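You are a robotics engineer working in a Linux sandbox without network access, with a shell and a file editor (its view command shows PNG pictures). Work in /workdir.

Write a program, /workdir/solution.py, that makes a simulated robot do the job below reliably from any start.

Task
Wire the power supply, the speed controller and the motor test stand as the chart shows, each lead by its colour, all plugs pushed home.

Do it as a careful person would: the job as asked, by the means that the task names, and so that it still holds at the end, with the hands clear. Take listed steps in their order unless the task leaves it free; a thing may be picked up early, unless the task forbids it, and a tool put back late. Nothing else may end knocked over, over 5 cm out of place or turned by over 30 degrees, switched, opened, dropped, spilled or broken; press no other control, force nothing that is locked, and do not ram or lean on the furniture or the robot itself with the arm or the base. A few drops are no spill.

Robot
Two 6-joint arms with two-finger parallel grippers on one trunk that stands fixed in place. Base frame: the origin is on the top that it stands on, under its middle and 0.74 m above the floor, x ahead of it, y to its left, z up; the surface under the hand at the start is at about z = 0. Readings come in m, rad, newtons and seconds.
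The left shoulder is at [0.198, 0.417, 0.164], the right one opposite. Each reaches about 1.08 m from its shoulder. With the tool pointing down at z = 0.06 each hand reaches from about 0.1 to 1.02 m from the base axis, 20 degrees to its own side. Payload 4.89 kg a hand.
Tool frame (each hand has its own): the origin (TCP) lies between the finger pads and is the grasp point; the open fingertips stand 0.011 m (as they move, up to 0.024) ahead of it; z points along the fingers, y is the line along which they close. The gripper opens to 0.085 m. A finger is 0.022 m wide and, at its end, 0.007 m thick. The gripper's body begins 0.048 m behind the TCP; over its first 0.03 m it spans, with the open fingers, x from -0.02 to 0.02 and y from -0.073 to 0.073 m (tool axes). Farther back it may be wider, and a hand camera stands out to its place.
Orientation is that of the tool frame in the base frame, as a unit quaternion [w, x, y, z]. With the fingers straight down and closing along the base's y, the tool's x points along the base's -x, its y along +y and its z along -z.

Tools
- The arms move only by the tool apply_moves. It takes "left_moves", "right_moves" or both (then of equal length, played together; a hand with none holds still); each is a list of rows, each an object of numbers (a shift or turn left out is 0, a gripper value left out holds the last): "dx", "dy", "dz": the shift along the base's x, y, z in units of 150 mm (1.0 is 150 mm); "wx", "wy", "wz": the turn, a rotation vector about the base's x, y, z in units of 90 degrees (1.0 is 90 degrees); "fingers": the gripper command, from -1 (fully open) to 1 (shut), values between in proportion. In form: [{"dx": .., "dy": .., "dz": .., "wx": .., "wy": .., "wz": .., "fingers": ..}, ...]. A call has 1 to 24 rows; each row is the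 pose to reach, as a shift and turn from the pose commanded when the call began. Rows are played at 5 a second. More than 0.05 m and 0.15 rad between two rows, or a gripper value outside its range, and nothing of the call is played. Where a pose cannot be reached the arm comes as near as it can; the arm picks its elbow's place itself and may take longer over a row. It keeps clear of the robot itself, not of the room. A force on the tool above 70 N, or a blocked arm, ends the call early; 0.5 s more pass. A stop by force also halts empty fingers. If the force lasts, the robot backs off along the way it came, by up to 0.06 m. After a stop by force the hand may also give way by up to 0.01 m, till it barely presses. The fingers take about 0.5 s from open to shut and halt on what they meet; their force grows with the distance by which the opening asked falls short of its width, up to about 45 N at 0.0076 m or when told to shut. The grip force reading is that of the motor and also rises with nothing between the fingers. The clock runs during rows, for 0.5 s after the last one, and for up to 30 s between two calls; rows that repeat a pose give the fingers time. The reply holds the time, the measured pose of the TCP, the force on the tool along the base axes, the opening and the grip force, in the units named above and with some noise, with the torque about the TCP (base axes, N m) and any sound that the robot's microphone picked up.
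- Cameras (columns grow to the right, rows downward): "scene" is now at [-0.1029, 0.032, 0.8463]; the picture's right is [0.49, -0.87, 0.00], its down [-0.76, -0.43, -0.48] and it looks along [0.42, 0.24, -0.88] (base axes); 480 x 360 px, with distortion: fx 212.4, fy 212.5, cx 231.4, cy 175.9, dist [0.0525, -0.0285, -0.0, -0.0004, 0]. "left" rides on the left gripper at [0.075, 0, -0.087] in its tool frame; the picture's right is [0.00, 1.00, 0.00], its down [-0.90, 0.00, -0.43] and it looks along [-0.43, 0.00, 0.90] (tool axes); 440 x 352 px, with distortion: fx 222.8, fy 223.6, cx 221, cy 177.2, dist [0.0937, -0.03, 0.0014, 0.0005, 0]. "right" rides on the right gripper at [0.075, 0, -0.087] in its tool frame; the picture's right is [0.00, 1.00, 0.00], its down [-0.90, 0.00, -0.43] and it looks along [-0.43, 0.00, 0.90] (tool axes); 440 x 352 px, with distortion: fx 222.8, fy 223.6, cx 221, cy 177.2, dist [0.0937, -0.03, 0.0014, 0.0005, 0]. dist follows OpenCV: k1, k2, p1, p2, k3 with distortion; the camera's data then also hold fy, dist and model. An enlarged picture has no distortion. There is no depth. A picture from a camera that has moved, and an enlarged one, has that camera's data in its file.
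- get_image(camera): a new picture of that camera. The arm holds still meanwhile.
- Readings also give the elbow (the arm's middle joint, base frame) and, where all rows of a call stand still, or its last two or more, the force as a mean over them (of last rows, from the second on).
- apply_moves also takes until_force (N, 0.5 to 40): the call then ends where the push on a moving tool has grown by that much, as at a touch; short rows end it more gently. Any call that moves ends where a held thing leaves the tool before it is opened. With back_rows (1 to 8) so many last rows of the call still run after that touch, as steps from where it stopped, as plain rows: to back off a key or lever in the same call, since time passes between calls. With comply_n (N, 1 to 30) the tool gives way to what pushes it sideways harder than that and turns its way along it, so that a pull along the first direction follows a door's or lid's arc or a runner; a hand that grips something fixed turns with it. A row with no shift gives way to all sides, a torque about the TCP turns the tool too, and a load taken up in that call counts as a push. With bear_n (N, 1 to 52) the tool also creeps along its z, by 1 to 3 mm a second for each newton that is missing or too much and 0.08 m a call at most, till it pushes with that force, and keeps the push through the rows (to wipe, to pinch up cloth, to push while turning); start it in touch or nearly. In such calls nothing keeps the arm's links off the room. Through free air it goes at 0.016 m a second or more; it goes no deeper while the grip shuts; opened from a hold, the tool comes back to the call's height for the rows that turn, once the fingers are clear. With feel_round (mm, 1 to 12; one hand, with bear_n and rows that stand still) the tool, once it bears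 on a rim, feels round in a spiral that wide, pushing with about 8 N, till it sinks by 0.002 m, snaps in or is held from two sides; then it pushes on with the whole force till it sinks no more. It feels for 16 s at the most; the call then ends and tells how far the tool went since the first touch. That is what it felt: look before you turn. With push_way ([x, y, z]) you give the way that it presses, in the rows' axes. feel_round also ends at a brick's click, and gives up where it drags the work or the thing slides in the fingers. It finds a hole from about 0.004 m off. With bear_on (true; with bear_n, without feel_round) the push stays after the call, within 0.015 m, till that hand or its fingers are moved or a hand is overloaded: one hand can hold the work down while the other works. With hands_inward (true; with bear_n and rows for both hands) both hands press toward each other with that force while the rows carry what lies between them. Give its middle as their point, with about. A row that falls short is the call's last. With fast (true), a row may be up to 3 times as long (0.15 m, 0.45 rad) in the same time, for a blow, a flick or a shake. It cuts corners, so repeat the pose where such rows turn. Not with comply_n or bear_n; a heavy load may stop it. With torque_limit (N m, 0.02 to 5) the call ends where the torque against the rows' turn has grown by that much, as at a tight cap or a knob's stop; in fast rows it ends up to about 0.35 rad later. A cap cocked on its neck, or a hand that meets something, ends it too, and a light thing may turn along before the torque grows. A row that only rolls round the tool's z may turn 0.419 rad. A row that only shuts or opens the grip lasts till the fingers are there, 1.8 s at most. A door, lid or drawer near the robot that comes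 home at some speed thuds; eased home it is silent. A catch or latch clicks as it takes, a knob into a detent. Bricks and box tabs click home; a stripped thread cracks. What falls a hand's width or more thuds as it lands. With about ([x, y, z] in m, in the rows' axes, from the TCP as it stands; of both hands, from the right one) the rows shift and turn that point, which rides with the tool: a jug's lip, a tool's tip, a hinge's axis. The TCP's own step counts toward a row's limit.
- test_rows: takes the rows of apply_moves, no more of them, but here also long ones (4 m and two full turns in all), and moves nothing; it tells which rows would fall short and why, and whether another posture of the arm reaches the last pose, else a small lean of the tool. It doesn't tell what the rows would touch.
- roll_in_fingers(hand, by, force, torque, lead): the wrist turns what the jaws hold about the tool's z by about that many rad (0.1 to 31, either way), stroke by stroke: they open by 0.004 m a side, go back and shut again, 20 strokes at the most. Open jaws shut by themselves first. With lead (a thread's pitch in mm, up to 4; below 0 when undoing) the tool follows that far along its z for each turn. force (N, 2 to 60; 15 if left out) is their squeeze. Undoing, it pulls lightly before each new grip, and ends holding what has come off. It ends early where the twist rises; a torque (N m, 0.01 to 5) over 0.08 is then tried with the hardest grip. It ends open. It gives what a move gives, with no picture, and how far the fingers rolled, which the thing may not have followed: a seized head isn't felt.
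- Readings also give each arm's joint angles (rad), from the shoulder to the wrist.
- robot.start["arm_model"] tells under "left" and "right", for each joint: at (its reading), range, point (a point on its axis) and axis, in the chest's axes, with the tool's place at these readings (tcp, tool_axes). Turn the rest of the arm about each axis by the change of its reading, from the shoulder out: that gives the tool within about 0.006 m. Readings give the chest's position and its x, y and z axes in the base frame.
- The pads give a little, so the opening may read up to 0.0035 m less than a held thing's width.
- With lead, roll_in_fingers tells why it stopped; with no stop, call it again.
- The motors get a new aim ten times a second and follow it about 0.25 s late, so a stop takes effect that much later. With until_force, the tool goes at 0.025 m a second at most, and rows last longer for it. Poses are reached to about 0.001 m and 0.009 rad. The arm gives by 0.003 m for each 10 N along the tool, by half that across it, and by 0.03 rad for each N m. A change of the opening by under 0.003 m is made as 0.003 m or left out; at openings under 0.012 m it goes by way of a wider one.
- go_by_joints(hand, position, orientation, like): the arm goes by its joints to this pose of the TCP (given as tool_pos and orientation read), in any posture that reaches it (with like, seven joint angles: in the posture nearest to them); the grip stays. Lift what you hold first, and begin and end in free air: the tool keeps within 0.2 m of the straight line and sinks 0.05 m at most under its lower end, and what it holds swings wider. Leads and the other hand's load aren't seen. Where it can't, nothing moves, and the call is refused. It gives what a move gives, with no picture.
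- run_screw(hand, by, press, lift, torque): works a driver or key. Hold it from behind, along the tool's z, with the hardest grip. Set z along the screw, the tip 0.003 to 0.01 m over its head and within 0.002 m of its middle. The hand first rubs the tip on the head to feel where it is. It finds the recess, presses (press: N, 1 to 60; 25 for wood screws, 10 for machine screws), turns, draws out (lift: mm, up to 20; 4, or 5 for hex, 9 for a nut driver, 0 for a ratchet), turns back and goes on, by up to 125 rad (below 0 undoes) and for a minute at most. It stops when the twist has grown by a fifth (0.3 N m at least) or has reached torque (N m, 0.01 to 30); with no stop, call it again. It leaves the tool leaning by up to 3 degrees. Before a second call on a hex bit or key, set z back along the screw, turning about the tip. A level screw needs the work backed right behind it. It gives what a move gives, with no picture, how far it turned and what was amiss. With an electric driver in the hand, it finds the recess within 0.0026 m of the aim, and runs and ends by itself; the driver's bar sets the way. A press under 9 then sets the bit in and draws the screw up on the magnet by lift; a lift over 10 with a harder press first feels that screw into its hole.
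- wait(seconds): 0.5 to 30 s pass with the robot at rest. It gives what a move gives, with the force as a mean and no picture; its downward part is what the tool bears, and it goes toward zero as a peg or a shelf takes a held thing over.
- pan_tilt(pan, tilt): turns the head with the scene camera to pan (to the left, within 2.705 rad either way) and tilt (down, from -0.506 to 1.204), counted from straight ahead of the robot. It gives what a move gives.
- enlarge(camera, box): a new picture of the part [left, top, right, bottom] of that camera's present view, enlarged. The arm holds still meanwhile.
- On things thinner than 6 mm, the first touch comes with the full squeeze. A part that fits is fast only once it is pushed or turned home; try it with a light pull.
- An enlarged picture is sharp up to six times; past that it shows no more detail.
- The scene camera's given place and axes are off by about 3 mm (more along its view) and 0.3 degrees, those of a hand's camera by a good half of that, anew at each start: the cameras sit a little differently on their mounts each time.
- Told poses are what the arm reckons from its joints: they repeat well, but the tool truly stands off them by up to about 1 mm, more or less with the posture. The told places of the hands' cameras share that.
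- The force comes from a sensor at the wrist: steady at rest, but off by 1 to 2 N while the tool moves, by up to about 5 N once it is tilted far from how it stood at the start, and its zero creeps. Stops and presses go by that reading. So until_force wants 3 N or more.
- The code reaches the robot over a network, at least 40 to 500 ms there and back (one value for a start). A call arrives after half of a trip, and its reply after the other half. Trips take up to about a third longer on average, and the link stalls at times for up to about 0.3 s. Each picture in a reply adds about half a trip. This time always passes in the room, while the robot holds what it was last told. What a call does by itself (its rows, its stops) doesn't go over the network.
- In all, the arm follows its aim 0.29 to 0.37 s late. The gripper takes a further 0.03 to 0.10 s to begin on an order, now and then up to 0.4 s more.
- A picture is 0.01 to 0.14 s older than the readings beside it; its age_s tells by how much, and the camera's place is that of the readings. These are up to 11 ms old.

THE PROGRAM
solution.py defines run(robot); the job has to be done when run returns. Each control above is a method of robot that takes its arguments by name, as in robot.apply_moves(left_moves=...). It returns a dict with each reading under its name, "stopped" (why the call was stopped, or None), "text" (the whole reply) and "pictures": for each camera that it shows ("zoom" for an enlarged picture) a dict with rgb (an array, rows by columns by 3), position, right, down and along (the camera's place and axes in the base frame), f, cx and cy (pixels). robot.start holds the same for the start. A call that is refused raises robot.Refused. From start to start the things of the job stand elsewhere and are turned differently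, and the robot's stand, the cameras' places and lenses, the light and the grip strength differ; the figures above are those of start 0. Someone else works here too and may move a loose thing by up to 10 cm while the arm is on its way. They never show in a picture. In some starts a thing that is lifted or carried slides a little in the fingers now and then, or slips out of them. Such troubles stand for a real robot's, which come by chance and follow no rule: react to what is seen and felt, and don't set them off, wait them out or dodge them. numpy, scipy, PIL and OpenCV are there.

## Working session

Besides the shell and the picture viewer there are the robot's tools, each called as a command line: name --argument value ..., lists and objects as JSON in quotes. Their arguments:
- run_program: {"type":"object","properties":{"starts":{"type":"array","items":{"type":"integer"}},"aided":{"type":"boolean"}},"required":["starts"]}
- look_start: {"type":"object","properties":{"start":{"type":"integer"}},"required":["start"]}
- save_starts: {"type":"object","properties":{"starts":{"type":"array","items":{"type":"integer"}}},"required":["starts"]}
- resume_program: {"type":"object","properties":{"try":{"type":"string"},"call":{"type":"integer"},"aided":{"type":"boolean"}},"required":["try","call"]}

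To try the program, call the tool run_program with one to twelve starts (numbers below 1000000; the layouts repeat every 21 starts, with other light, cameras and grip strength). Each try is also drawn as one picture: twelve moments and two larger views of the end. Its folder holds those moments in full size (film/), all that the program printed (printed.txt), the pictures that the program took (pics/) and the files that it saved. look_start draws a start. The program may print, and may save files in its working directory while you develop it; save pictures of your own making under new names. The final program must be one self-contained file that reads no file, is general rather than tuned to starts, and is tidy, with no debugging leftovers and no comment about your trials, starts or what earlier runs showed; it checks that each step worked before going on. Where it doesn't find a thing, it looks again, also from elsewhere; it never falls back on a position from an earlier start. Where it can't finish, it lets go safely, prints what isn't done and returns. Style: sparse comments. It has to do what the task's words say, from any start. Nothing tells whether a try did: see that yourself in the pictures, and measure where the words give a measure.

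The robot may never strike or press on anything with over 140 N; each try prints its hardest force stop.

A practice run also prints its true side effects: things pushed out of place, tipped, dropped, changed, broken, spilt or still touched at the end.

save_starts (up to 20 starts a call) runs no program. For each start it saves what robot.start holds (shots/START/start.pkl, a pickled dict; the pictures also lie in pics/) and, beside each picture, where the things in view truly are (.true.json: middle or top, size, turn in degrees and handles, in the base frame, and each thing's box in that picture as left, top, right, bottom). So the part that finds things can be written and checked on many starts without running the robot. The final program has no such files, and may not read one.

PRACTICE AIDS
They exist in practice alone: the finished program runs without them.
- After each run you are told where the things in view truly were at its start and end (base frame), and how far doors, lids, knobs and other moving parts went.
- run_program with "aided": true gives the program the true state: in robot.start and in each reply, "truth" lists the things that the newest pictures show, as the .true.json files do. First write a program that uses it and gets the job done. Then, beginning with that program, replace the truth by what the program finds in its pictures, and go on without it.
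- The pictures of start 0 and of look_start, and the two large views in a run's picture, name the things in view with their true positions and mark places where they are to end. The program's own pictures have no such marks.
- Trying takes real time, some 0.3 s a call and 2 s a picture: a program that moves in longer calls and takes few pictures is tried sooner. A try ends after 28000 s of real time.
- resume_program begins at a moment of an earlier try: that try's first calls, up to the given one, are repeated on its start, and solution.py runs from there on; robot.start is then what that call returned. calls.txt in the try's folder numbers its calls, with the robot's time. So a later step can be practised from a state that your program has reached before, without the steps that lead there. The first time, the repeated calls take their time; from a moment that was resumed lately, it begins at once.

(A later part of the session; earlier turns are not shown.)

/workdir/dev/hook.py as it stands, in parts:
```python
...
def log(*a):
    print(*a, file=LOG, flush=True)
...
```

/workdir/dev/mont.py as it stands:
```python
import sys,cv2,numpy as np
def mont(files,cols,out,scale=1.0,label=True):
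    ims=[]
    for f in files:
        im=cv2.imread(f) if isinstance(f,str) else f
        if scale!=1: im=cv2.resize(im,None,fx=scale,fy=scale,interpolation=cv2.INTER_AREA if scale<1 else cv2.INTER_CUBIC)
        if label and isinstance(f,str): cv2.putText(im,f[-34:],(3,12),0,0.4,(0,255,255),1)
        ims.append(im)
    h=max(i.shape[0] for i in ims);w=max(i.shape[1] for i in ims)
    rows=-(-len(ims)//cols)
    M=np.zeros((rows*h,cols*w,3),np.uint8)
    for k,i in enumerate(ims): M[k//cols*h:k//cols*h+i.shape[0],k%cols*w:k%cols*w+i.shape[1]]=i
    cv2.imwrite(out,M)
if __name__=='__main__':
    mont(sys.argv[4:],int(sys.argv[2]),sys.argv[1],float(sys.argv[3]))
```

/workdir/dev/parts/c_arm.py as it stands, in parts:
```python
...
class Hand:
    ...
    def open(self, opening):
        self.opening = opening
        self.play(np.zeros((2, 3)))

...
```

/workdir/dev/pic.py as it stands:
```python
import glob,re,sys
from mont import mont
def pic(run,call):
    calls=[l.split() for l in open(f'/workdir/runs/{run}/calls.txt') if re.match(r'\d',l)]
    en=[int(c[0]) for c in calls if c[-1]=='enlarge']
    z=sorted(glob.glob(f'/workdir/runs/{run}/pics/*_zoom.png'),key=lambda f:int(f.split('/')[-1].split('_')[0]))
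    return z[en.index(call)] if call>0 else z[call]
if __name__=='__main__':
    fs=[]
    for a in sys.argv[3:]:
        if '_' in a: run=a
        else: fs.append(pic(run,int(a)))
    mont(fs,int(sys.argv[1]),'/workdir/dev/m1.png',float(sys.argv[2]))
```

View /workdir/dev/m1.png

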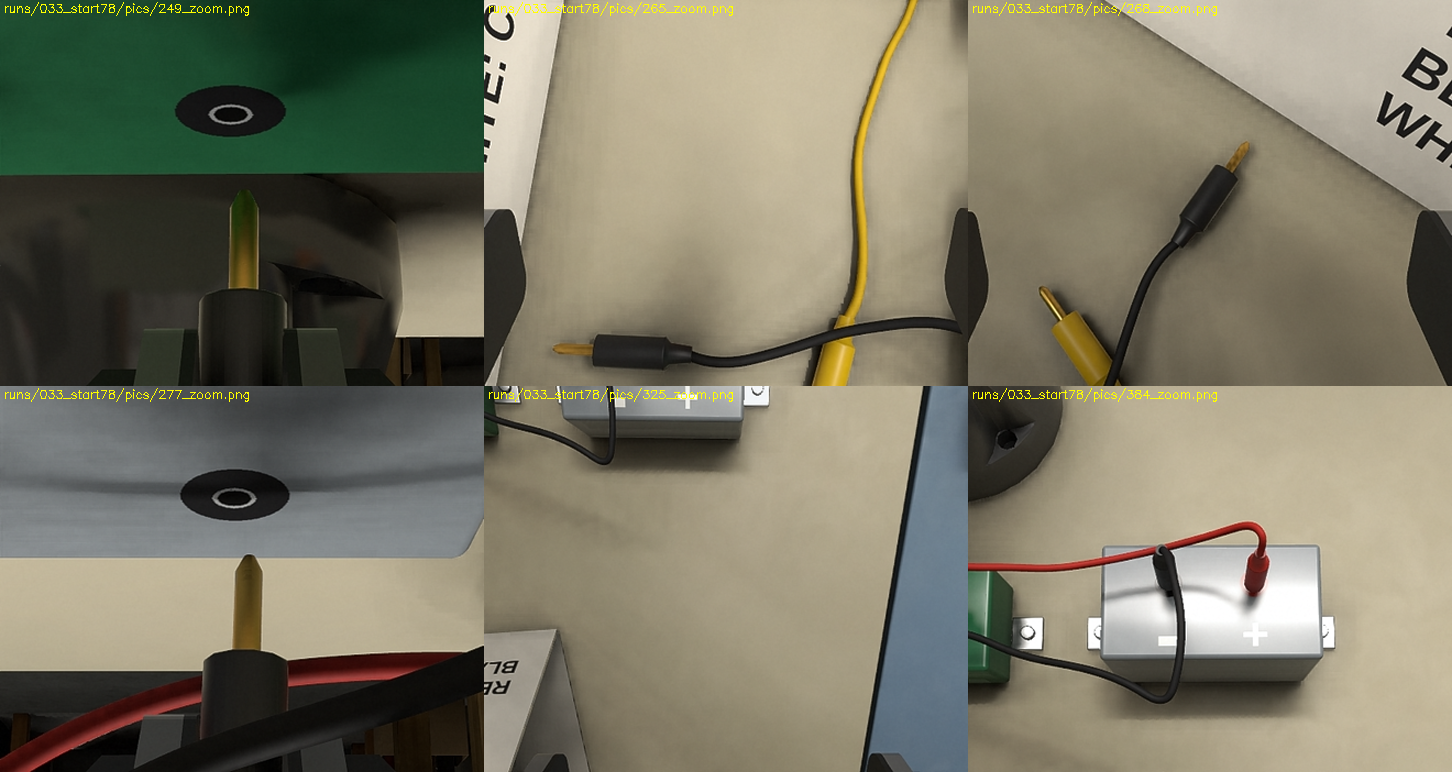

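```bash
cd /workdir/dev; cat > turns.py <<'E'
import re,glob,sys
for r in sorted(sum((glob.glob(f'/workdir/runs/{a}*') for a in sys.argv[1:]),[])):
    L=open(r+'/log.txt').read().split('\n'); b=None; out=[]; cur=None; col=None
    for l in L:
        m=re.match(r' *(\d+) (\S+) .*p\[.*\] (-?\d+)/(-?\d+) j6',l)
        if l.startswith('CHOSE'): col=l.split()[1]
        if m: b=int(m.group(3)); n=int(m.group(1)); who=m.group(2)
        if l.startswith('STATE2'): cur=dict(col=col,n=n,b0=b,b1=None,ev=[]); out.append(cur)
        elif cur and not cur.get('done'):
            if 'sight' in l and cur['b1'] is None: cur['b1']=b
            if l.startswith('SNAG'): cur['ev'].append('snag:'+who.split('<')[0])
            if l.startswith('SWEEP'): cur['ev'].append('sweep')
            if l.startswith('SETBACK'): cur['ev'].append(l[8:40]); cur['done']=1
            if l.startswith('STATE3'): cur['done']=1
    print(r.split('/')[-1], ' | '.join('%s %d %d>%s%s'%(c['col'],c['n'],c['b0'],c['b1'],' '+','.join(c['ev'][:3]) if c['ev'] else '') for c in out if c['b1'] is None or abs(c['b1']-c['b0'])>150 or c['ev']))
E
python3 turns.py 029 030 031 032 033
```

```text
029_start11 
030_start11 
031_start42 blue 357 260>0
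031_start44 black 101 254>360 the black plug does not go home  | black 173 71>360 | white 311 72>10 the white plug does not go home  | white 990 122>10 the white plug does not go home  | white 1072 94>10 the plug in C does not come out
031_start45 red 50 230>360 the arm was held up: stopped in  | yellow 501 304>0 the arm was held up: stopped in  | yellow 565 236>0
031_start50 blue 106 57>0 the blue plug does not go home i
031_start53 
031_start55 
031_start60 
031_start62 yellow 307 87>0 the arm was held up: stopped in 
032_start63 
032_start64 
032_start65 
032_start66 
032_start69 
032_start71 
032_start72 
032_start76 
033_start67 
033_start68 
033_start70 
033_start73 
033_start74 
033_start75 
033_start77 
033_start78 black 228 40>360 snag:leave,snag:leave,snag:leave
033_start79 
033_start80 red 49 260>360 the red plug sits badly in the f | red 69 130>360 the red plug has slipped | red 192 129>360 the red plug has slipped | red 276 139>360 | black 490 254>360 sweep,sweep,the black plug does not go home  | black 563 205>340 sweep,sweep,the black plug does not go home  | black 660 139>360 sweep,sweep
033_start81 
033_start82 
```

```bash
cd /workdir; grep -n "CHOSE\|LAY\|SETBACK\|DOUBT\|DRAW\|limit\|SNAG\|SWEEP\|leant\|pop\|shoved\|LANDING" runs/033_start80/log.txt | cut -c1-150 | tail -70; tail -5 runs/033_start80/calls.txt
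```

```text
32:CHOSE red (0.0, array([ 0.3838, -0.171 ]), 0)
39:LANDING 0.8 controller + [0.3548 0.194  0.006 ] -50.83003176589203 -29.999999999999996
60:      shoved 3.4 True
76:SETBACK the red plug sits badly in the fingers
98:CHOSE red (0.22, array([0.3267, 0.5365]), 354)
137:      shoved 8.7 False
144:SETBACK the red plug has slipped
163:CHOSE red None
180:CHOSE red None
185:121 unplug<wire_next mv10 16s t331.8 p[0.2436 0.3908 0.0957] 360/-45 j6 2.92 F[-0.4  0.1  1.5] T[ 0.   -0.18  0.  ] w0.0121 g33  heard: pop
186:LANDING 1.08 controller + [0.3848 0.2176 0.006 ] -42.26211644117529 -14.999999999999998
207:      shoved 2.8 True
213:SETBACK the red plug is not where it should be
230:CHOSE red (1.0, array([0.3596, 0.4306]), 343)
233:SETBACK the red plug is not where it should be
250:CHOSE red (2.0, array([0.3596, 0.4306]), 343)
255:160 unplug<wire_next mv10 18s t433.8 p[0.2441 0.391  0.0962] 360/-45 j6 2.92 F[-0.3 -0.8  0.9] T[ 0.11 -0.11 -0.06] w0.0121 g37  heard: pop
256:LANDING 1.39 controller + [0.3548 0.194  0.006 ] -50.83003176589203 -29.999999999999996
277:      shoved 3.2 True
283:SETBACK the red plug is not where it should be
300:CHOSE red (0.7, array([0.362 , 0.4042]), 0)
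336:      shoved 13.4 False
343:SETBACK the red plug has slipped
361:CHOSE red None
378:CHOSE red None
383:243 unplug<wire_next mv10 10s t643.7 p[0.2441 0.3904 0.0965] 360/-45 j6 2.93 F[-0.6 -0.5  1.4] T[ 0.08 -0.19 -0.08] w0.0121 g22  heard: pop
384:LANDING 1.5 controller + [0.3148 0.1728 0.006 ] -61.15587198296361 -45.0
405:      shoved 3.4 True
412:SETBACK the red plug is not where it should be
428:CHOSE red (0.0, array([0.3145, 0.3514]), 0)
457:      shoved -0.7 True
477:CHOSE blue (0.0, array([0.3981, 0.5196]), 0)
484:LANDING 0.16 U [0.3749 0.2406 0.006 ] 45.05397216350955 -45.0
505:      shoved 4.1 True
536:      shoved 3.3 True
554:CHOSE white (0.2, array([0.411 , 0.3179]), 349)
561:LANDING 0.14 C [0.3651 0.3785 0.006 ] 47.90221299172404 -29.999999999999996
591:      shoved 4.3 True
621:      shoved 3.5 True
636:CHOSE yellow (0.26, array([0.3055, 0.2406]), 11)
643:LANDING 0.09 V [0.3648 0.2034 0.006 ] 47.90221299172404 -45.0
663:      shoved 4.3 True
693:      shoved -0.2 True
706:CHOSE black (0.6, array([0.3095, 0.29  ]), 331)
713:LANDING 0.88 controller - [0.3547 0.149  0.006 ] -50.83003176589203 -45.0
734:      shoved 3.1 True
750:SWEEP supply -
780:      shoved 2.2 False
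789:SWEEP supply -
811:540 push<shove mv5 13s t1466.6 p[0.2355 0.5305 0.1117] 360/-21 j6 2.28 F[0.2 0.1 2.3] T[-0.01  0.02  0.  ] w0.0077 g31 stopped in row 4 (left hand
812:      shoved 1.6 False
819:SETBACK the black plug does not go home in supply -
833:CHOSE black (0.5, array([0.3009, 0.4664]), 29)
846:SWEEP supply -
866:      shoved 1.5 False
875:SWEEP supply -
897:      shoved 1.4 False
904:SETBACK the black plug does not go home in supply -
919:CHOSE black (1.6, array([0.3066, 0.4768]), 326)
924:629 unplug<wire_next mv10 14s t1714.0 p[0.2433 0.3415 0.097 ] 350/-45 j6 2.96 F[-0.8  0.1  0. ] T[-0.01 -0.11 -0.01] w0.0121 g24  heard: pop stops
925:LANDING 1.12 controller - [0.3848 0.1726 0.006 ] -42.26211644117529 -14.999999999999998
945:      shoved 3.5 True
951:SETBACK the black plug is not where it should be
960:CHOSE black (0.02, array([0.3216, 0.3933]), 0)
973:SWEEP supply -
1001:      shoved 3.4 False
1010:SWEEP supply -
1038:      shoved 0.8 True
720 1952.4 s enlarge
721 1955.2 s apply_moves
722 1955.4 s enlarge
723 1957.0 s apply_moves
724 1959.8 s apply_moves
```

```bash
cd /workdir/dev; L(){ awk -v a=$2 -v b=$3 '{if($1+0>0&&$0!~/^ {6}/) f=($1>=a&&$1<=b)} f' ../runs/$1/log.txt | grep -v "^STATE" | cut -c1-170; }; L 033_start80 17 112; grep STATE ../runs/033_start80/log.txt | head -1 | cut -c1-400
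```

```text
 17 look_from<survey mv10 11s t29.7 p[0.4066 0.2889 0.3063] 180/5 j6 -0.01 F[ 0.8 -0.3  0.1] T[0.06 0.1  0.  ] w0.0853 g0  
 18 survey<wire_next enlarge 2s 
 19 look_from<survey mv11 11s t33.7 p[0.4078 0.6102 0.3071] 180/5 j6 -0.81 F[-0.1 -0.2  0.7] T[ 0.04  0.01 -0.01] w0.0853 g0  
 20 survey<wire_next enlarge 3s 
      black [0.3163 0.2903] 273 1.67 [0.4]
      black [0.2988 0.6572] 92 1.54 [0.98]
      red [ 0.3838 -0.171 ] 275 1.62 [0.0]
      red [0.3536 0.196 ] 94 1.48 [0.0]
      blue [0.3978 0.5186] 88 1.52 [0.26]
      blue [0.3877 0.152 ] 268 1.52 [0.01]
      white [0.4379 0.2933] 297 1.72 [0.0]
      white [0.3605 0.6486] 94 1.53 [0.0]
      yellow [ 0.3051 -0.1254] 272 1.63 []
      yellow [0.2993 0.2431] 89 1.47 []
CHOSE red (0.0, array([ 0.3838, -0.171 ]), 0)
 21 take<wire_next mv21 17s t39.8 p[ 0.379  -0.1115  0.1353] 274/45 j6 2.40 F[1.5 1.5 0.2] T[-0.15  0.19 -0.14] w0.0853 g0  
 22 look_close<take enlarge 3s 
      close [ 0.3838 -0.1712  0.006 ] 275.0 1.8 off [ 0.     -0.0003] (0.02, array([275.,  45.]))
 23 close_on<take mv3 6s t41.6 p[ 0.3813 -0.1422  0.0592] 275/45 j6 2.46 F[1.1 1.5 0.8] T[-0.07  0.16 -0.1 ] w0.0245 g0  
 24 close_on<take mv5 5s t43.5 p[ 0.3814 -0.1421  0.0253] 275/45 j6 2.46 F[2.  0.3 0.7] T[ 0.03  0.23 -0.16] w0.0245 g0  
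 25 close_on<take mv5 11s t46.0 p[ 0.3814 -0.1421  0.0253] 275/45 j6 2.46 F[2.2 0.6 1. ] T[ 0.01  0.25 -0.21] w0.0121 g34  
LANDING 0.8 controller + [0.3548 0.194  0.006 ] -50.83003176589203 -29.999999999999996
 26 first_end<wire_next mv12 101s t60.9 p[ 0.3812 -0.1421  0.3604] 275/45 j6 2.46 F[ 1.6  1.3 -0.1] T[-0.16  0.18 -0.19] w0.0121 g34  
 27 first_end<wire_next mv15 24s t64.8 p[0.3817 0.0558 0.3584] 304/-30 j6 2.85 F[-1.1 -1.2  0.6] T[ 0.13 -0.17 -0.14] w0.0121 g35  
 28 first_end<wire_next mv16 28s t68.8 p[0.4083 0.3459 0.2378] 347/-30 j6 2.88 F[-0.5 -0.9  1.5] T[ 0.1  -0.19 -0.08] w0.0121 g35  
 29 first_end<wire_next mv15 24s t72.7 p[0.244  0.3903 0.0946] 360/-45 j6 2.93 F[-0.9 -0.5  2.3] T[ 0.09 -0.3  -0.04] w0.0121 g35  
 30 sight<seat enlarge 2s 
      held [ 0.8 -0.3  0.5 -0.8] 0.87 ring [ 0.  -0.1  1.6] 0.71
 31 enter<seat mv4 12s t75.3 p[0.2441 0.3894 0.0855] 360/-45 j6 2.92 F[-0.7 -0.5  2. ] T[ 0.08 -0.26 -0.07] w0.0121 g34  
 32 enter<seat mv5 12s t77.1 p[0.2438 0.3895 0.0804] 360/-45 j6 2.92 F[-1.7 -0.7  3.2] T[ 0.12 -0.45 -0.09] w0.0121 g35  
      tip [-0.3 -0.1 -2.3] depth 0.0
 33 enter<seat mv5 9s t79.0 p[0.244  0.3899 0.0772] 360/-45 j6 2.92 F[-1.7 -0.2  6. ] T[ 0.12 -0.27 -0.08] w0.0121 g34  
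      tip [-0.3  0.3 -5.4] depth 0.0
 34 push<seat mv5 12s t80.8 p[0.2442 0.3894 0.0707] 360/-46 j6 2.93 F[-2.5  1.9 13.9] T[ 0.14 -0.09 -0.07] w0.0121 g35  
 35 push<seat mv5 13s t82.8 p[0.2443 0.3898 0.0656] 360/-46 j6 2.93 F[-4.2 -0.9 25.8] T[ 0.05  0.11 -0.03] w0.0121 g35  heard: snap
 36 push<seat mv5 8s t84.6 p[0.2447 0.3897 0.0635] 360/-46 j6 2.93 F[-3.5 -0.5 27.6] T[0.03 0.27 0.  ] w0.0121 g35  
      tip [ -0.3   0.1 -18.8] False
 37 shove<seat mv2 6s t86.5 p[0.2448 0.3897 0.0634] 360/-46 j6 2.93 F[-0.7 -0.6  2.4] T[ 0.07 -0.31 -0.06] w0.0183 g0  
 38 shove<seat mv3 4s t87.9 p[0.244  0.3893 0.0725] 360/-45 j6 2.93 F[-1.  -1.1  1.8] T[ 0.13 -0.27 -0.13] w0.0183 g0  
 39 shove<seat mv10 7s t90.8 p[0.2331 0.3904 0.09  ] 360/-20 j6 2.74 F[0.2 0.2 0.9] T[0.   0.01 0.  ] w0.0183 g0  
 40 shove<seat mv5 13s t93.0 p[0.233  0.3903 0.0899] 360/-20 j6 2.74 F[-1.1 -0.7  0.7] T[ 0.04 -0.13 -0.01] w0.0065 g36  
 41 push<shove mv5 18s t94.9 p[0.2336 0.3903 0.0897] 360/-21 j6 2.74 F[-4.5 -5.1 30.3] T[-0.03  0.38  0.  ] w0.0065 g36  
      shoved 3.4 True
 42 leave<seat mv2 10s t96.8 p[0.2336 0.3902 0.0897] 360/-21 j6 2.74 F[ 0.2 -0.6  0.9] T[ 0.09 -0.01 -0.04] w0.0239 g0  
 43 leave<seat mv6 12s t101.5 p[0.2641 0.39   0.1653] 360/-20 j6 2.79 F[-1.5 -0.9  0.9] T[ 0.15 -0.22 -0.05] w0.0239 g0  
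 44 take<second_end mv17 12s t105.8 p[0.3434 0.2492 0.134 ] 269/45 j6 0.90 F[1.3 1.6 0.5] T[-0.13  0.17 -0.12] w0.0853 g0  
 45 look_close<take enlarge 2s 
      close [0.3268 0.2014 0.006 ] 300.0 1.78 off [-0.028   0.0074] (1.68, array([260.,  45.]))
 46 close_on<take mv3 6s t107.6 p[0.3184 0.2278 0.0608] 260/45 j6 0.83 F[1.7 1.3 1.2] T[-0.01  0.19 -0.14] w0.0335 g0  
 47 close_on<take mv5 7s t109.5 p[0.3179 0.2285 0.0341] 260/46 j6 0.82 F[-4.3 -3.6 45.9] T[-0.25  1.24 -0.13] w0.0353 g5  
 48 close_on<take mv5 18s t111.9 p[0.3199 0.2307 0.0284] 260/45 j6 0.82 F[ 1.5  7.1 17. ] T[-0.09  0.31 -0.13] w0.0109 g36  
 49 second_end<wire_next mv2 19s t114.0 p[0.3178 0.2275 0.0547] 260/45 j6 0.83 F[1.3 1.1 0. ] T[-0.12  0.18 -0.12] w0.0105 g34  
 50 second_end<wire_next mv17 100s t128.0 p[0.3021 0.4707 0.2072] 332/-25 j6 2.28 F[-1.3 -0.7  0.8] T[ 0.09 -0.21 -0.08] w0.0105 g34  
 51 second_end<wire_next mv17 109s t141.8 p[0.2442 0.5793 0.1188] 360/-45 j6 2.54 F[-0.5 -0.2  2.4] T[ 0.06 -0.29 -0.01] w0.0105 g34  
 52 sight<seat enlarge 4s 
      held [-12.5   0.3  -2.   -1.9] 0.57 ring [0.  0.  0.5] 0.71
SETBACK the red plug sits badly in the fingers
 53 set_down<let_go mv4 18s t145.2 p[0.244  0.5792 0.1487] 360/-45 j6 2.54 F[-1.1 -0.7  2. ] T[ 0.08 -0.32 -0.12] w0.0105 g34  
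 54 set_down<let_go mv24 51s t151.1 p[0.3083 0.5227 0.1409] 205/7 j6 -0.43 F[0.1 0.4 0. ] T[-0.06  0.05 -0.02] w0.0105 g34  
 55 set_down<let_go mv23 68s t159.6 p[0.3552 0.5108 0.037 ] 90/45 j6 -1.84 F[-1.7 -1.8  1.3] T[ 0.07 -0.18 -0.19] w0.0099 g34  
 56 leave<let_go mv2 11s t161.2 p[0.3552 0.5107 0.037 ] 90/45 j6 -1.84 F[-1.6 -1.4  1.4] T[ 0.03 -0.19 -0.19] w0.0239 g0  
 57 leave<let_go mv6 18s t165.8 p[0.3542 0.4473 0.1005] 90/45 j6 -1.54 F[-1.6 -1.4  0.4] T[ 0.12 -0.19 -0.2 ] w0.0239 g0  
 58 look_from<survey mv15 8s t169.7 p[0.4079 0.6095 0.3069] 180/5 j6 -0.81 F[ 0.1 -0.9 -0.4] T[ 0.15  0.04 -0.02] w0.0853 g0  
 59 survey<wire_next enlarge 3s 
 60 look_from<survey mv10 10s t173.7 p[0.4071 0.2896 0.3073] 180/5 j6 -0.01 F[-0.2  0.1  0.3] T[ 0.01  0.   -0.01] w0.0853 g0  
 61 survey<wire_next enlarge 2s 
 62 look_from<survey mv10 10s t177.5 p[ 0.4067 -0.0302  0.3062] 180/5 j6 0.65 F[ 0.3 -0.2 -0.1] T[ 0.02  0.05 -0.01] w0.0853 g0  
 63 survey<wire_next enlarge 2s 
      black [0.3156 0.2906] 272 1.66 [0.41]
      black [0.2988 0.6572] 92 1.57 [0.98]
      red [0.3267 0.5365] 132 1.69 [0.22]
      blue [0.3975 0.5196] 89 1.61 [0.23]
      blue [0.387  0.1521] 269 1.48 [0.0]
      white [0.4374 0.2936] 297 1.73 [0.0]
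      white [0.3605 0.6486] 94 1.52 [0.0]
      yellow [ 0.3218 -0.127 ] 268 1.64 [0.78]
      yellow [0.3052 0.2407] 99 1.57 [0.27]
CHOSE red (0.22, array([0.3267, 0.5365]), 354)
 64 take<second_end mv16 13s t182.7 p[0.3634 0.4898 0.1351] 126/45 j6 -0.94 F[-2.3 -2.4  1.4] T[ 0.14 -0.32 -0.35] w0.0853 g0  
 65 look_close<take enlarge 3s 
      close [0.3252 0.5349 0.006 ] 136.0 1.78 off [-0.0014 -0.0015] (0.26, array([130.,  45.]))
 66 close_on<take mv3 4s t184.6 p[0.3452 0.5143 0.0598] 131/45 j6 -0.96 F[-1.2 -1.5  2.2] T[ 0.01 -0.25 -0.21] w0.0245 g0  
 67 close_on<take mv5 4s t186.5 p[0.3462 0.5138 0.0253] 130/45 j6 -0.97 F[-1.5 -1.5  2.1] T[ 0.01 -0.29 -0.22] w0.0245 g0  
 68 close_on<take mv5 9s t188.5 p[0.3462 0.5138 0.0253] 130/45 j6 -0.97 F[-1.8 -1.5  2.2] T[ 0.03 -0.34 -0.25] w0.0121 g23  
 69 second_end<wire_next mv3 11s t190.6 p[0.3459 0.5139 0.0551] 130/45 j6 -0.97 F[-1.3 -2.   0.7] T[ 0.18 -0.18 -0.27] w0.0121 g24  
 70 second_end<wire_next mv18 40s t197.6 p[0.3285 0.5248 0.176 ] 223/-6 j6 -0.12 F[-0.5 -0.6  0.1] T[ 0.06  0.01 -0.04] w0.0121 g23  
 71 second_end<wire_next mv17 23s t201.8 p[0.3018 0.5647 0.2225] 326/-35 j6 2.07 F[-3.3 -5.7 -2.1] T[-0.02 -0.19 -0.17] w0.0121 g23  
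 72 second_end<wire_next mv17 55s t212.1 p[0.2446 0.5809 0.1206] 360/-45 j6 2.54 F[-1.2 -0.5  2.1] T[ 0.08 -0.34 -0.05] w0.0121 g23  
 73 sight<seat enlarge 2s 
      held [-12.2  -4.2 -11.7   0.4] 0.72 ring [0.  0.1 0.8] 0.71
 74 enter<seat mv7 15s t215.5 p[0.2487 0.5762 0.0992] 360/-54 j6 2.68 F[ 5.4  0.6 21.9] T[ 0.17 -0.02 -0.15] w0.0121 g23  
 75 enter<seat mv5 9s t217.4 p[0.2505 0.5768 0.097 ] 360/-54 j6 2.68 F[ 8.8 -0.7 25.1] T[ 0.13 -0.13 -0.16] w0.0121 g24  
      tip [4.5 1.5 6.3] depth 0.0
 76 enter<seat mv5 9s t219.3 p[0.2512 0.5766 0.0943] 360/-54 j6 2.68 F[12.4 -0.2 27.5] T[ 0.1  -0.11 -0.12] w0.0121 g24  
      tip [5.2 1.4 3.6] depth 0.0
 77 enter<seat mv7 12s t221.5 p[0.2382 0.5781 0.1123] 360/-45 j6 2.52 F[-0.6 -0.6  2.1] T[ 0.09 -0.24 -0.07] w0.0121 g23  
 78 sight<enter enlarge 2s 
      held [-12.1  -4.3  -7.1   2.7] 0.74 ring [0.  0.1 0.5] 0.71
 79 enter<seat mv6 15s t224.8 p[0.2505 0.5761 0.0966] 360/-50 j6 2.62 F[-1.  -0.5  1.8] T[ 0.05 -0.26 -0.07] w0.0121 g23  
 80 enter<seat mv5 10s t226.6 p[0.2508 0.5762 0.0964] 360/-50 j6 2.63 F[-1.  -1.6  8.8] T[ 0.03  0.04 -0.05] w0.0121 g24  
      tip [0.6 0.2 3.5] depth 5.0
 81 enter<seat mv3 55s t237.0 p[0.2519 0.5767 0.0872] 360/-51 j6 2.64 F[-2.3 -0.7  4.5] T[ 0.   -0.29 -0.04] w0.0121 g23 stopped in row 3 (left hand): it sank and bears a
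 82 push<seat mv5 11s t238.9 p[0.2524 0.5767 0.086 ] 360/-52 j6 2.65 F[-3.2 -2.2 20.9] T[-0.06  0.08 -0.06] w0.0121 g23  
 83 push<seat mv5 11s t240.8 p[0.2526 0.5767 0.0857] 360/-52 j6 2.65 F[-4.4 -2.  25.1] T[-0.13  0.25 -0.06] w0.0121 g23  
 84 push<seat mv5 10s t242.6 p[0.2526 0.5768 0.0855] 360/-52 j6 2.65 F[-2.2 -3.1 29.7] T[-0.2   0.17 -0.05] w0.0121 g23  
 85 push<seat mv5 10s t244.4 p[0.2529 0.5768 0.0852] 359/-53 j6 2.65 F[-5.4 -3.  36.4] T[-0.18  0.32 -0.14] w0.0121 g23  
 86 push<seat mv5 10s t246.3 p[0.2528 0.5769 0.085 ] 359/-53 j6 2.65 F[-3.7 -4.  40.9] T[-0.26  0.27 -0.12] w0.0121 g23  
      tip [ 1.4  1.1 -6.9] False
 87 shove<seat mv2 40s t253.6 p[0.2528 0.5768 0.0869] 359/-53 j6 2.65 F[-1.3 -0.4  2.5] T[ 0.04 -0.34 -0.03] w0.0180 g0  
 88 shove<seat mv3 8s t255.1 p[0.2523 0.5771 0.0902] 359/-51 j6 2.63 F[-0.8 -0.7  1.2] T[ 0.07 -0.2  -0.08] w0.0180 g0  
 89 shove<seat mv12 16s t258.4 p[0.2351 0.5802 0.1141] 360/-20 j6 2.16 F[-0.3 -1.   0.5] T[ 0.16 -0.05 -0.07] w0.0180 g0  
 90 shove<seat mv5 11s t260.4 p[0.2341 0.5805 0.114 ] 360/-20 j6 2.16 F[-0.5 -0.4  0.7] T[ 0.1  -0.07 -0.01] w0.0121 g37  
 91 shove<seat mv2 5s t261.9 p[0.2341 0.5805 0.114 ] 360/-20 j6 2.16 F[-0.1 -0.5  0.6] T[ 0.1   0.   -0.03] w0.0177 g0  
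 92 shove<seat mv3 3s t263.3 p[0.2348 0.58   0.119 ] 360/-20 j6 2.15 F[-0.7  0.   0.2] T[ 0.04 -0.09 -0.01] w0.0177 g0  
 93 shove<seat mv5 3s t265.1 p[0.2348 0.58   0.1189] 360/-20 j6 2.15 F[-0.8 -0.5  0.4] T[ 0.09 -0.12 -0.03] w0.0000 g30  
      shoved 8.7 False
 94 leave<seat mv2 2s t266.6 p[0.2348 0.58   0.1189] 360/-20 j6 2.15 F[-0.8 -0.5  0.1] T[ 0.1  -0.1  -0.03] w0.0239 g0  
 95 leave<seat mv6 7s t271.2 p[0.2648 0.5801 0.2035] 360/-20 j6 2.24 F[-0.7  0.3  1.1] T[-0.02 -0.1   0.  ] w0.0239 g0  
 96 unplug<seat mv5 4s t273.3 p[0.295  0.5803 0.14  ] 360/-45 j6 2.61 F[-0.9 -1.   2.7] T[ 0.08 -0.32 -0.09] w0.0239 g0  
 97 unplug<seat mv9 7s t276.0 p[0.2452 0.5809 0.0897] 360/-45 j6 2.54 F[-0.6  0.1  2.6] T[ 0.02 -0.31  0.04] w0.0239 g0  
 98 unplug<seat mv5 11s t278.8 p[0.2452 0.5809 0.0896] 360/-45 j6 2.54 F[-0.2  0.3  2.4] T[ 0.   -0.24  0.05] w0.0000 g30  
 99 unplug<seat mv10 8s t281.7 p[0.2453 0.581  0.1201] 360/-45 j6 2.53 F[-0.8 -0.7  1.9] T[ 0.08 -0.26 -0.09] w0.0000 g30  
SETBACK the red plug has slipped
100 leave<let_go mv2 3s t283.1 p[0.2453 0.581  0.1201] 360/-45 j6 2.53 F[-0.9 -0.8  2.3] T[ 0.11 -0.31 -0.1 ] w0.0239 g0  
101 leave<let_go mv6 8s t287.8 p[0.3089 0.5812 0.1836] 360/-45 j6 2.63 F[-1.   0.2  1.8] T[-0.02 -0.27  0.  ] w0.0239 g0  
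102 look_from<survey mv15 7s t291.6 p[0.36   0.5956 0.2478] 266/-19 j6 0.72 F[-0.1 -1.3 -0.6] T[ 0.22 -0.01 -0.03] w0.0853 g0  
103 look_from<survey mv14 7s t295.3 p[0.4079 0.6098 0.307 ] 180/5 j6 -0.80 F[-0.7 -0.1  0.4] T[ 0.03 -0.12 -0.03] w0.0853 g0  
104 survey<wire_next enlarge 1s 
105 look_from<survey mv11 7s t299.4 p[0.4066 0.2898 0.3068] 180/5 j6 -0.01 F[0.1 0.1 0.2] T[ 0.01  0.04 -0.02] w0.0853 g0  
106 survey<wire_next enlarge 1s 
107 look_from<survey mv11 7s t303.2 p[ 0.4064 -0.0298  0.3063] 180/5 j6 0.66 F[0.3 0.2 0.7] T[-0.01  0.08  0.01] w0.0853 g0  
108 survey<wire_next enlarge 1s 
      black [0.3163 0.2907] 273 1.63 [0.4]
      black [0.2988 0.6562] 92 1.6 [0.98]
      blue [0.3873 0.1511] 268 1.5 [0.0]
      blue [0.3981 0.5212] 88 1.33 [0.2]
      white [0.4378 0.2939] 297 1.72 [0.0]
      white [0.3605 0.6486] 94 1.51 [0.0]
      yellow [ 0.3215 -0.1273] 269 1.65 [0.81]
      yellow [0.3055 0.2413] 99 1.59 [0.26]
CHOSE red None
109 look_from<survey mv4 5s t305.8 p[ 0.4416 -0.091   0.3075] 180/5 j6 0.70 F[ 0.   0.2 -0.5] T[-0.02  0.03 -0.01] w0.0853 g0  
110 survey<wire_next enlarge 1s 
111 look_from<survey mv9 6s t308.9 p[0.442  0.15   0.3064] 180/5 j6 0.30 F[-0.7 -0.3  0.5] T[ 0.04 -0.1  -0.01] w0.0853 g0  
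112 survey<wire_next enlarge 1s 
STATE 14 {'row': [0.22495, 0.28986, -0.00155], 'chart': [0.4767, 0.2697, 0.1867], 'wiring': {'black': (1, 3), 'red': (0, 2), 'blue': (5, 7), 'white': (6, 9), 'yellow': (4, 8)}, 'sockets': [[0.22533, 0.57944, 0.06], [0.22533, 0.52944, 0.06], [0.225, 0.39, 0.035], [0.225, 0.345, 0.035], [0.225, 0.28, 0.035], [0.225, 0.235, 0.035], [0.225, 0.19, 0.035], [0.22444, 0.05989, 0.035], [0.22444, 0.01489, 0
```

```bash
cd /workdir/dev; L(){ awk -v a=$2 -v b=$3 '{if($1+0>0&&$0!~/^ {6}/) f=($1>=a&&$1<=b)} f' ../runs/$1/log.txt | grep -v "^STATE" | cut -c1-170; }; L 033_start80 116 200 | grep -v "push<\|enter<\|shove<\|look_from\|  tip"; python3 pic.py 4 .8 033_start80 45 52 73 104 106 143 147 149 152 183 186 188
```

```text
116 survey<wire_next enlarge 1s 
      black [0.2989 0.6577] 92 1.6 [0.97]
      black [0.3164 0.2913] 273 1.53 [0.43]
      blue [0.3877 0.1506] 269 1.65 [0.0]
      blue [0.3979 0.5201] 88 1.56 [0.2]
      white [0.438 0.294] 298 1.57 [0.01]
      white [0.3605 0.6488] 94 1.47 [0.0]
      yellow [ 0.3214 -0.1273] 268 1.7 [0.76]
      yellow [0.3049 0.2403] 102 1.64 [0.2]
CHOSE red None
117 unplug<wire_next mv14 10s t320.5 p[0.3654 0.5244 0.2077] 274/-21 j6 1.10 F[-0.9 -0.2  0.6] T[ 0.02 -0.09 -0.05] w0.0245 g0  
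118 unplug<wire_next mv13 8s t324.0 p[0.2931 0.3902 0.1159] 360/-45 j6 2.95 F[-0.9 -0.7  2.6] T[ 0.11 -0.3  -0.07] w0.0245 g0  
119 unplug<wire_next mv9 6s t326.7 p[0.2442 0.3899 0.0655] 360/-45 j6 2.92 F[-0.6  0.2  2.5] T[ 0.01 -0.29  0.  ] w0.0245 g0  
120 unplug<wire_next mv5 7s t329.0 p[0.2442 0.3898 0.0655] 360/-45 j6 2.92 F[-0.2  0.4  2.4] T[-0.02 -0.23  0.02] w0.0121 g33  
121 unplug<wire_next mv10 16s t331.8 p[0.2436 0.3908 0.0957] 360/-45 j6 2.92 F[-0.4  0.1  1.5] T[ 0.   -0.18  0.  ] w0.0121 g33  heard: pop
LANDING 1.08 controller + [0.3848 0.2176 0.006 ] -42.26211644117529 -14.999999999999998
122 first_end<wire_next mv11 61s t345.2 p[0.3649 0.3902 0.3603] 360/-45 j6 2.98 F[-1.7 -0.4  2. ] T[ 0.05 -0.37 -0.05] w0.0121 g34  
123 first_end<wire_next mv16 23s t349.3 p[0.4163 0.0606 0.3639] 310/-15 j6 2.85 F[-0.7 -0.3  0.1] T[ 0.04 -0.05 -0.04] w0.0121 g34  
124 first_end<wire_next mv16 22s t353.4 p[0.4384 0.3461 0.2434] 348/-15 j6 2.82 F[ 0.4 -0.4 -0.1] T[ 0.04  0.08 -0.02] w0.0121 g34  
125 first_end<wire_next mv16 24s t357.4 p[0.2434 0.3897 0.094 ] 360/-45 j6 2.93 F[-0.1  0.1  2. ] T[ 0.01 -0.2   0.07] w0.0121 g32  
126 sight<seat enlarge 2s 
      held [-0.3 -0.4  2.5  0. ] 0.86 ring [-0.  -0.3  1.5] 0.71
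      shoved 2.8 True
138 leave<seat mv2 10s t381.5 p[0.2343 0.3899 0.0889] 360/-20 j6 2.74 F[ 0.4 -1.   0. ] T[ 0.08 -0.02 -0.01] w0.0239 g0  
139 leave<seat mv6 16s t386.1 p[0.2634 0.3897 0.164 ] 360/-20 j6 2.78 F[-0.4  0.3  0.2] T[-0.05 -0.02  0.  ] w0.0239 g0  
140 take<second_end mv16 9s t390.2 p[0.3649 0.2702 0.1352] 278/45 j6 1.00 F[1.5 1.  1. ] T[-0.04  0.2  -0.15] w0.0853 g0  
141 look_close<take enlarge 1s 
SETBACK the red plug is not where it should be
143 survey<wire_next enlarge 1s 
145 survey<wire_next enlarge 1s 
147 survey<wire_next enlarge 1s 
      black [0.2988 0.6562] 92 1.62 [0.98]
      black [0.3166 0.2883] 273 1.62 [0.4]
      red [0.3596 0.4306] 138 1.0 [1.0]
      blue [0.3877 0.1511] 268 1.51 [0.58]
      blue [0.3981 0.5189] 88 1.42 [0.2]
      white [0.4369 0.2933] 296 1.73 [0.0]
      white [0.3601 0.6483] 93 1.53 [0.0]
      yellow [ 0.3215 -0.127 ] 269 1.65 [0.81]
      yellow [0.3056 0.2411] 99 1.6 [0.26]
CHOSE red (1.0, array([0.3596, 0.4306]), 343)
148 take<second_end mv12 9s t406.5 p[0.3951 0.3839 0.1346] 122/45 j6 -0.74 F[-1.9 -1.6  1.9] T[ 0.03 -0.28 -0.25] w0.0853 g0  
149 look_close<take enlarge 2s 
SETBACK the red plug is not where it should be
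151 survey<wire_next enlarge 1s 
153 survey<wire_next enlarge 1s 
155 survey<wire_next enlarge 2s 
      black [0.3159 0.2907] 272 1.65 [0.39]
      black [0.2991 0.6568] 93 1.57 [0.94]
      red [0.3596 0.4306] 138 1.0 [2.0]
      blue [0.3985 0.5189] 88 1.56 [0.21]
      blue [0.3873 0.1511] 268 1.47 [0.02]
      white [0.4365 0.2932] 296 1.72 [0.0]
      white [0.3605 0.648 ] 94 1.53 [0.0]
      yellow [ 0.3211 -0.1263] 268 1.66 [0.8]
      yellow [0.3052 0.2406] 100 1.58 [0.25]
CHOSE red (2.0, array([0.3596, 0.4306]), 343)
156 unplug<wire_next mv14 10s t422.6 p[0.3486 0.1883 0.2074] 274/-21 j6 2.17 F[-0.9 -1.6  0.5] T[ 0.19 -0.14 -0.06] w0.0245 g0  
157 unplug<wire_next mv13 7s t426.1 p[0.2928 0.3897 0.1156] 360/-45 j6 2.95 F[-1.4 -1.2  1.2] T[ 0.13 -0.24 -0.12] w0.0245 g0  
158 unplug<wire_next mv9 5s t428.8 p[0.2442 0.3903 0.0662] 360/-45 j6 2.92 F[-0.4 -0.4  1.6] T[ 0.09 -0.16 -0.03] w0.0245 g0  
159 unplug<wire_next mv5 7s t430.9 p[0.2443 0.39   0.0662] 360/-45 j6 2.92 F[ 0.  -0.2  2. ] T[ 0.06 -0.15 -0.01] w0.0121 g37  
160 unplug<wire_next mv10 18s t433.8 p[0.2441 0.391  0.0962] 360/-45 j6 2.92 F[-0.3 -0.8  0.9] T[ 0.11 -0.11 -0.06] w0.0121 g37  heard: pop
LANDING 1.39 controller + [0.3548 0.194  0.006 ] -50.83003176589203 -29.999999999999996
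161 first_end<wire_next mv11 96s t446.9 p[0.3649 0.3904 0.3593] 360/-45 j6 2.98 F[-1.1 -0.4  1.8] T[ 0.07 -0.29 -0.05] w0.0121 g37  
162 first_end<wire_next mv16 26s t451.0 p[0.3807 0.0564 0.3588] 304/-30 j6 2.86 F[-1.1 -0.8  0. ] T[ 0.11 -0.15 -0.09] w0.0121 g37  
163 first_end<wire_next mv16 28s t455.0 p[0.4084 0.3461 0.2379] 348/-30 j6 2.89 F[-1.4 -0.9  1.3] T[ 0.14 -0.26 -0.08] w0.0121 g37  
164 first_end<wire_next mv15 35s t458.9 p[0.2435 0.3899 0.0952] 360/-45 j6 2.93 F[-1.4 -0.7  2.3] T[ 0.07 -0.38 -0.05] w0.0121 g36  
165 sight<seat enlarge 2s 
      held [ 0.3 -0.2  1.   0. ] 0.87 ring [-0.  -0.3  2. ] 0.71
      shoved 3.2 True
177 leave<seat mv2 13s t483.0 p[0.2345 0.3898 0.0897] 360/-20 j6 2.73 F[ 0.3 -1.3 -0.3] T[ 0.05 -0.04 -0.03] w0.0236 g0  
178 leave<seat mv6 19s t487.7 p[0.2644 0.391  0.1659] 360/-20 j6 2.78 F[0.  0.2 0.5] T[0.   0.   0.01] w0.0239 g0  
179 take<second_end mv17 11s t491.9 p[0.3427 0.2482 0.1346] 269/45 j6 0.90 F[ 2.   1.1 -0.3] T[-0.15  0.23 -0.2 ] w0.0853 g0  
180 look_close<take enlarge 2s 
SETBACK the red plug is not where it should be
182 survey<wire_next enlarge 2s 
184 survey<wire_next enlarge 1s 
186 survey<wire_next enlarge 1s 
      black [0.3171 0.292 ] 278 1.6 [0.5]
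      black [0.2988 0.6565] 93 1.55 [0.95]
      red [0.362  0.4042] 127 1.01 [0.7]
      blue [0.3978 0.5196] 88 1.61 [0.2]
      blue [0.3877 0.1527] 268 1.49 [0.0]
      white [0.4374 0.2935] 296 1.72 [0.0]
      white [0.3601 0.6483] 94 1.44 [0.0]
      yellow [ 0.3215 -0.1267] 269 1.65 [0.81]
      yellow [0.3056 0.2417] 99 1.6 [0.26]
CHOSE red (0.7, array([0.362 , 0.4042]), 0)
187 take<second_end mv11 9s t507.6 p[0.3973 0.3566 0.1351] 127/45 j6 -0.61 F[-1.4 -1.2  1.9] T[ 0.02 -0.23 -0.17] w0.0853 g0  
188 look_close<take enlarge 2s 
      close [0.3592 0.403  0.006 ] 129.0 1.25 off [-0.0028 -0.0011] (0.75, array([129.,  45.]))
189 close_on<take mv3 4s t509.4 p[0.3782 0.3799 0.0599] 129/45 j6 -0.62 F[-1.8 -1.1  1.1] T[ 0.08 -0.24 -0.23] w0.0239 g0  
190 close_on<take mv5 6s t511.3 p[0.3777 0.3802 0.0255] 129/45 j6 -0.63 F[-1.2 -0.9  1.4] T[ 0.01 -0.24 -0.18] w0.0239 g0  
191 close_on<take mv5 23s t513.5 p[0.3778 0.3803 0.0255] 129/45 j6 -0.64 F[-0.9 -1.   1.9] T[-0.03 -0.23 -0.16] w0.0121 g32  
192 second_end<wire_next mv2 21s t515.6 p[0.377  0.3804 0.0552] 129/45 j6 -0.63 F[-1.4 -0.7  0.8] T[ 0.05 -0.21 -0.2 ] w0.0121 g32  
193 second_end<wire_next mv18 56s t523.7 p[0.3484 0.452  0.1756] 222/-6 j6 0.17 F[-0.2 -0.9 -0.2] T[ 0.17 -0.04 -0.01] w0.0121 g33  
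194 second_end<wire_next mv17 39s t529.5 p[0.3074 0.5472 0.2243] 325/-36 j6 2.12 F[-1.2 -1.   0.6] T[ 0.1  -0.17 -0.12] w0.0121 g32  
195 second_end<wire_next mv17 71s t540.3 p[0.2443 0.5796 0.1196] 360/-45 j6 2.53 F[-1.  -0.4  1.7] T[ 0.07 -0.27 -0.04] w0.0121 g32  
196 sight<seat enlarge 3s 
      held [  3.   -0.3 -18.2  -1.1] 0.83 ring [0.  0.3 0.5] 0.71Traceback (most recent call last):
  File "/workdir/dev/pic.py", line 12, in <module>
    else: fs.append(pic(run,int(a)))
                    ~~~^^^^^^^^^^^^
  File "/workdir/dev/pic.py", line 7, in pic
    return z[en.index(call)] if call>0 else z[call]
             ~~~~~~~~^^^^^^
ValueError: 152 is not in list
```

```bash
cd /workdir/dev; python3 pic.py 4 .85 033_start80 45 52 73 104 141 145 147 149 180 186 188 196
```

```text
(no output)
```

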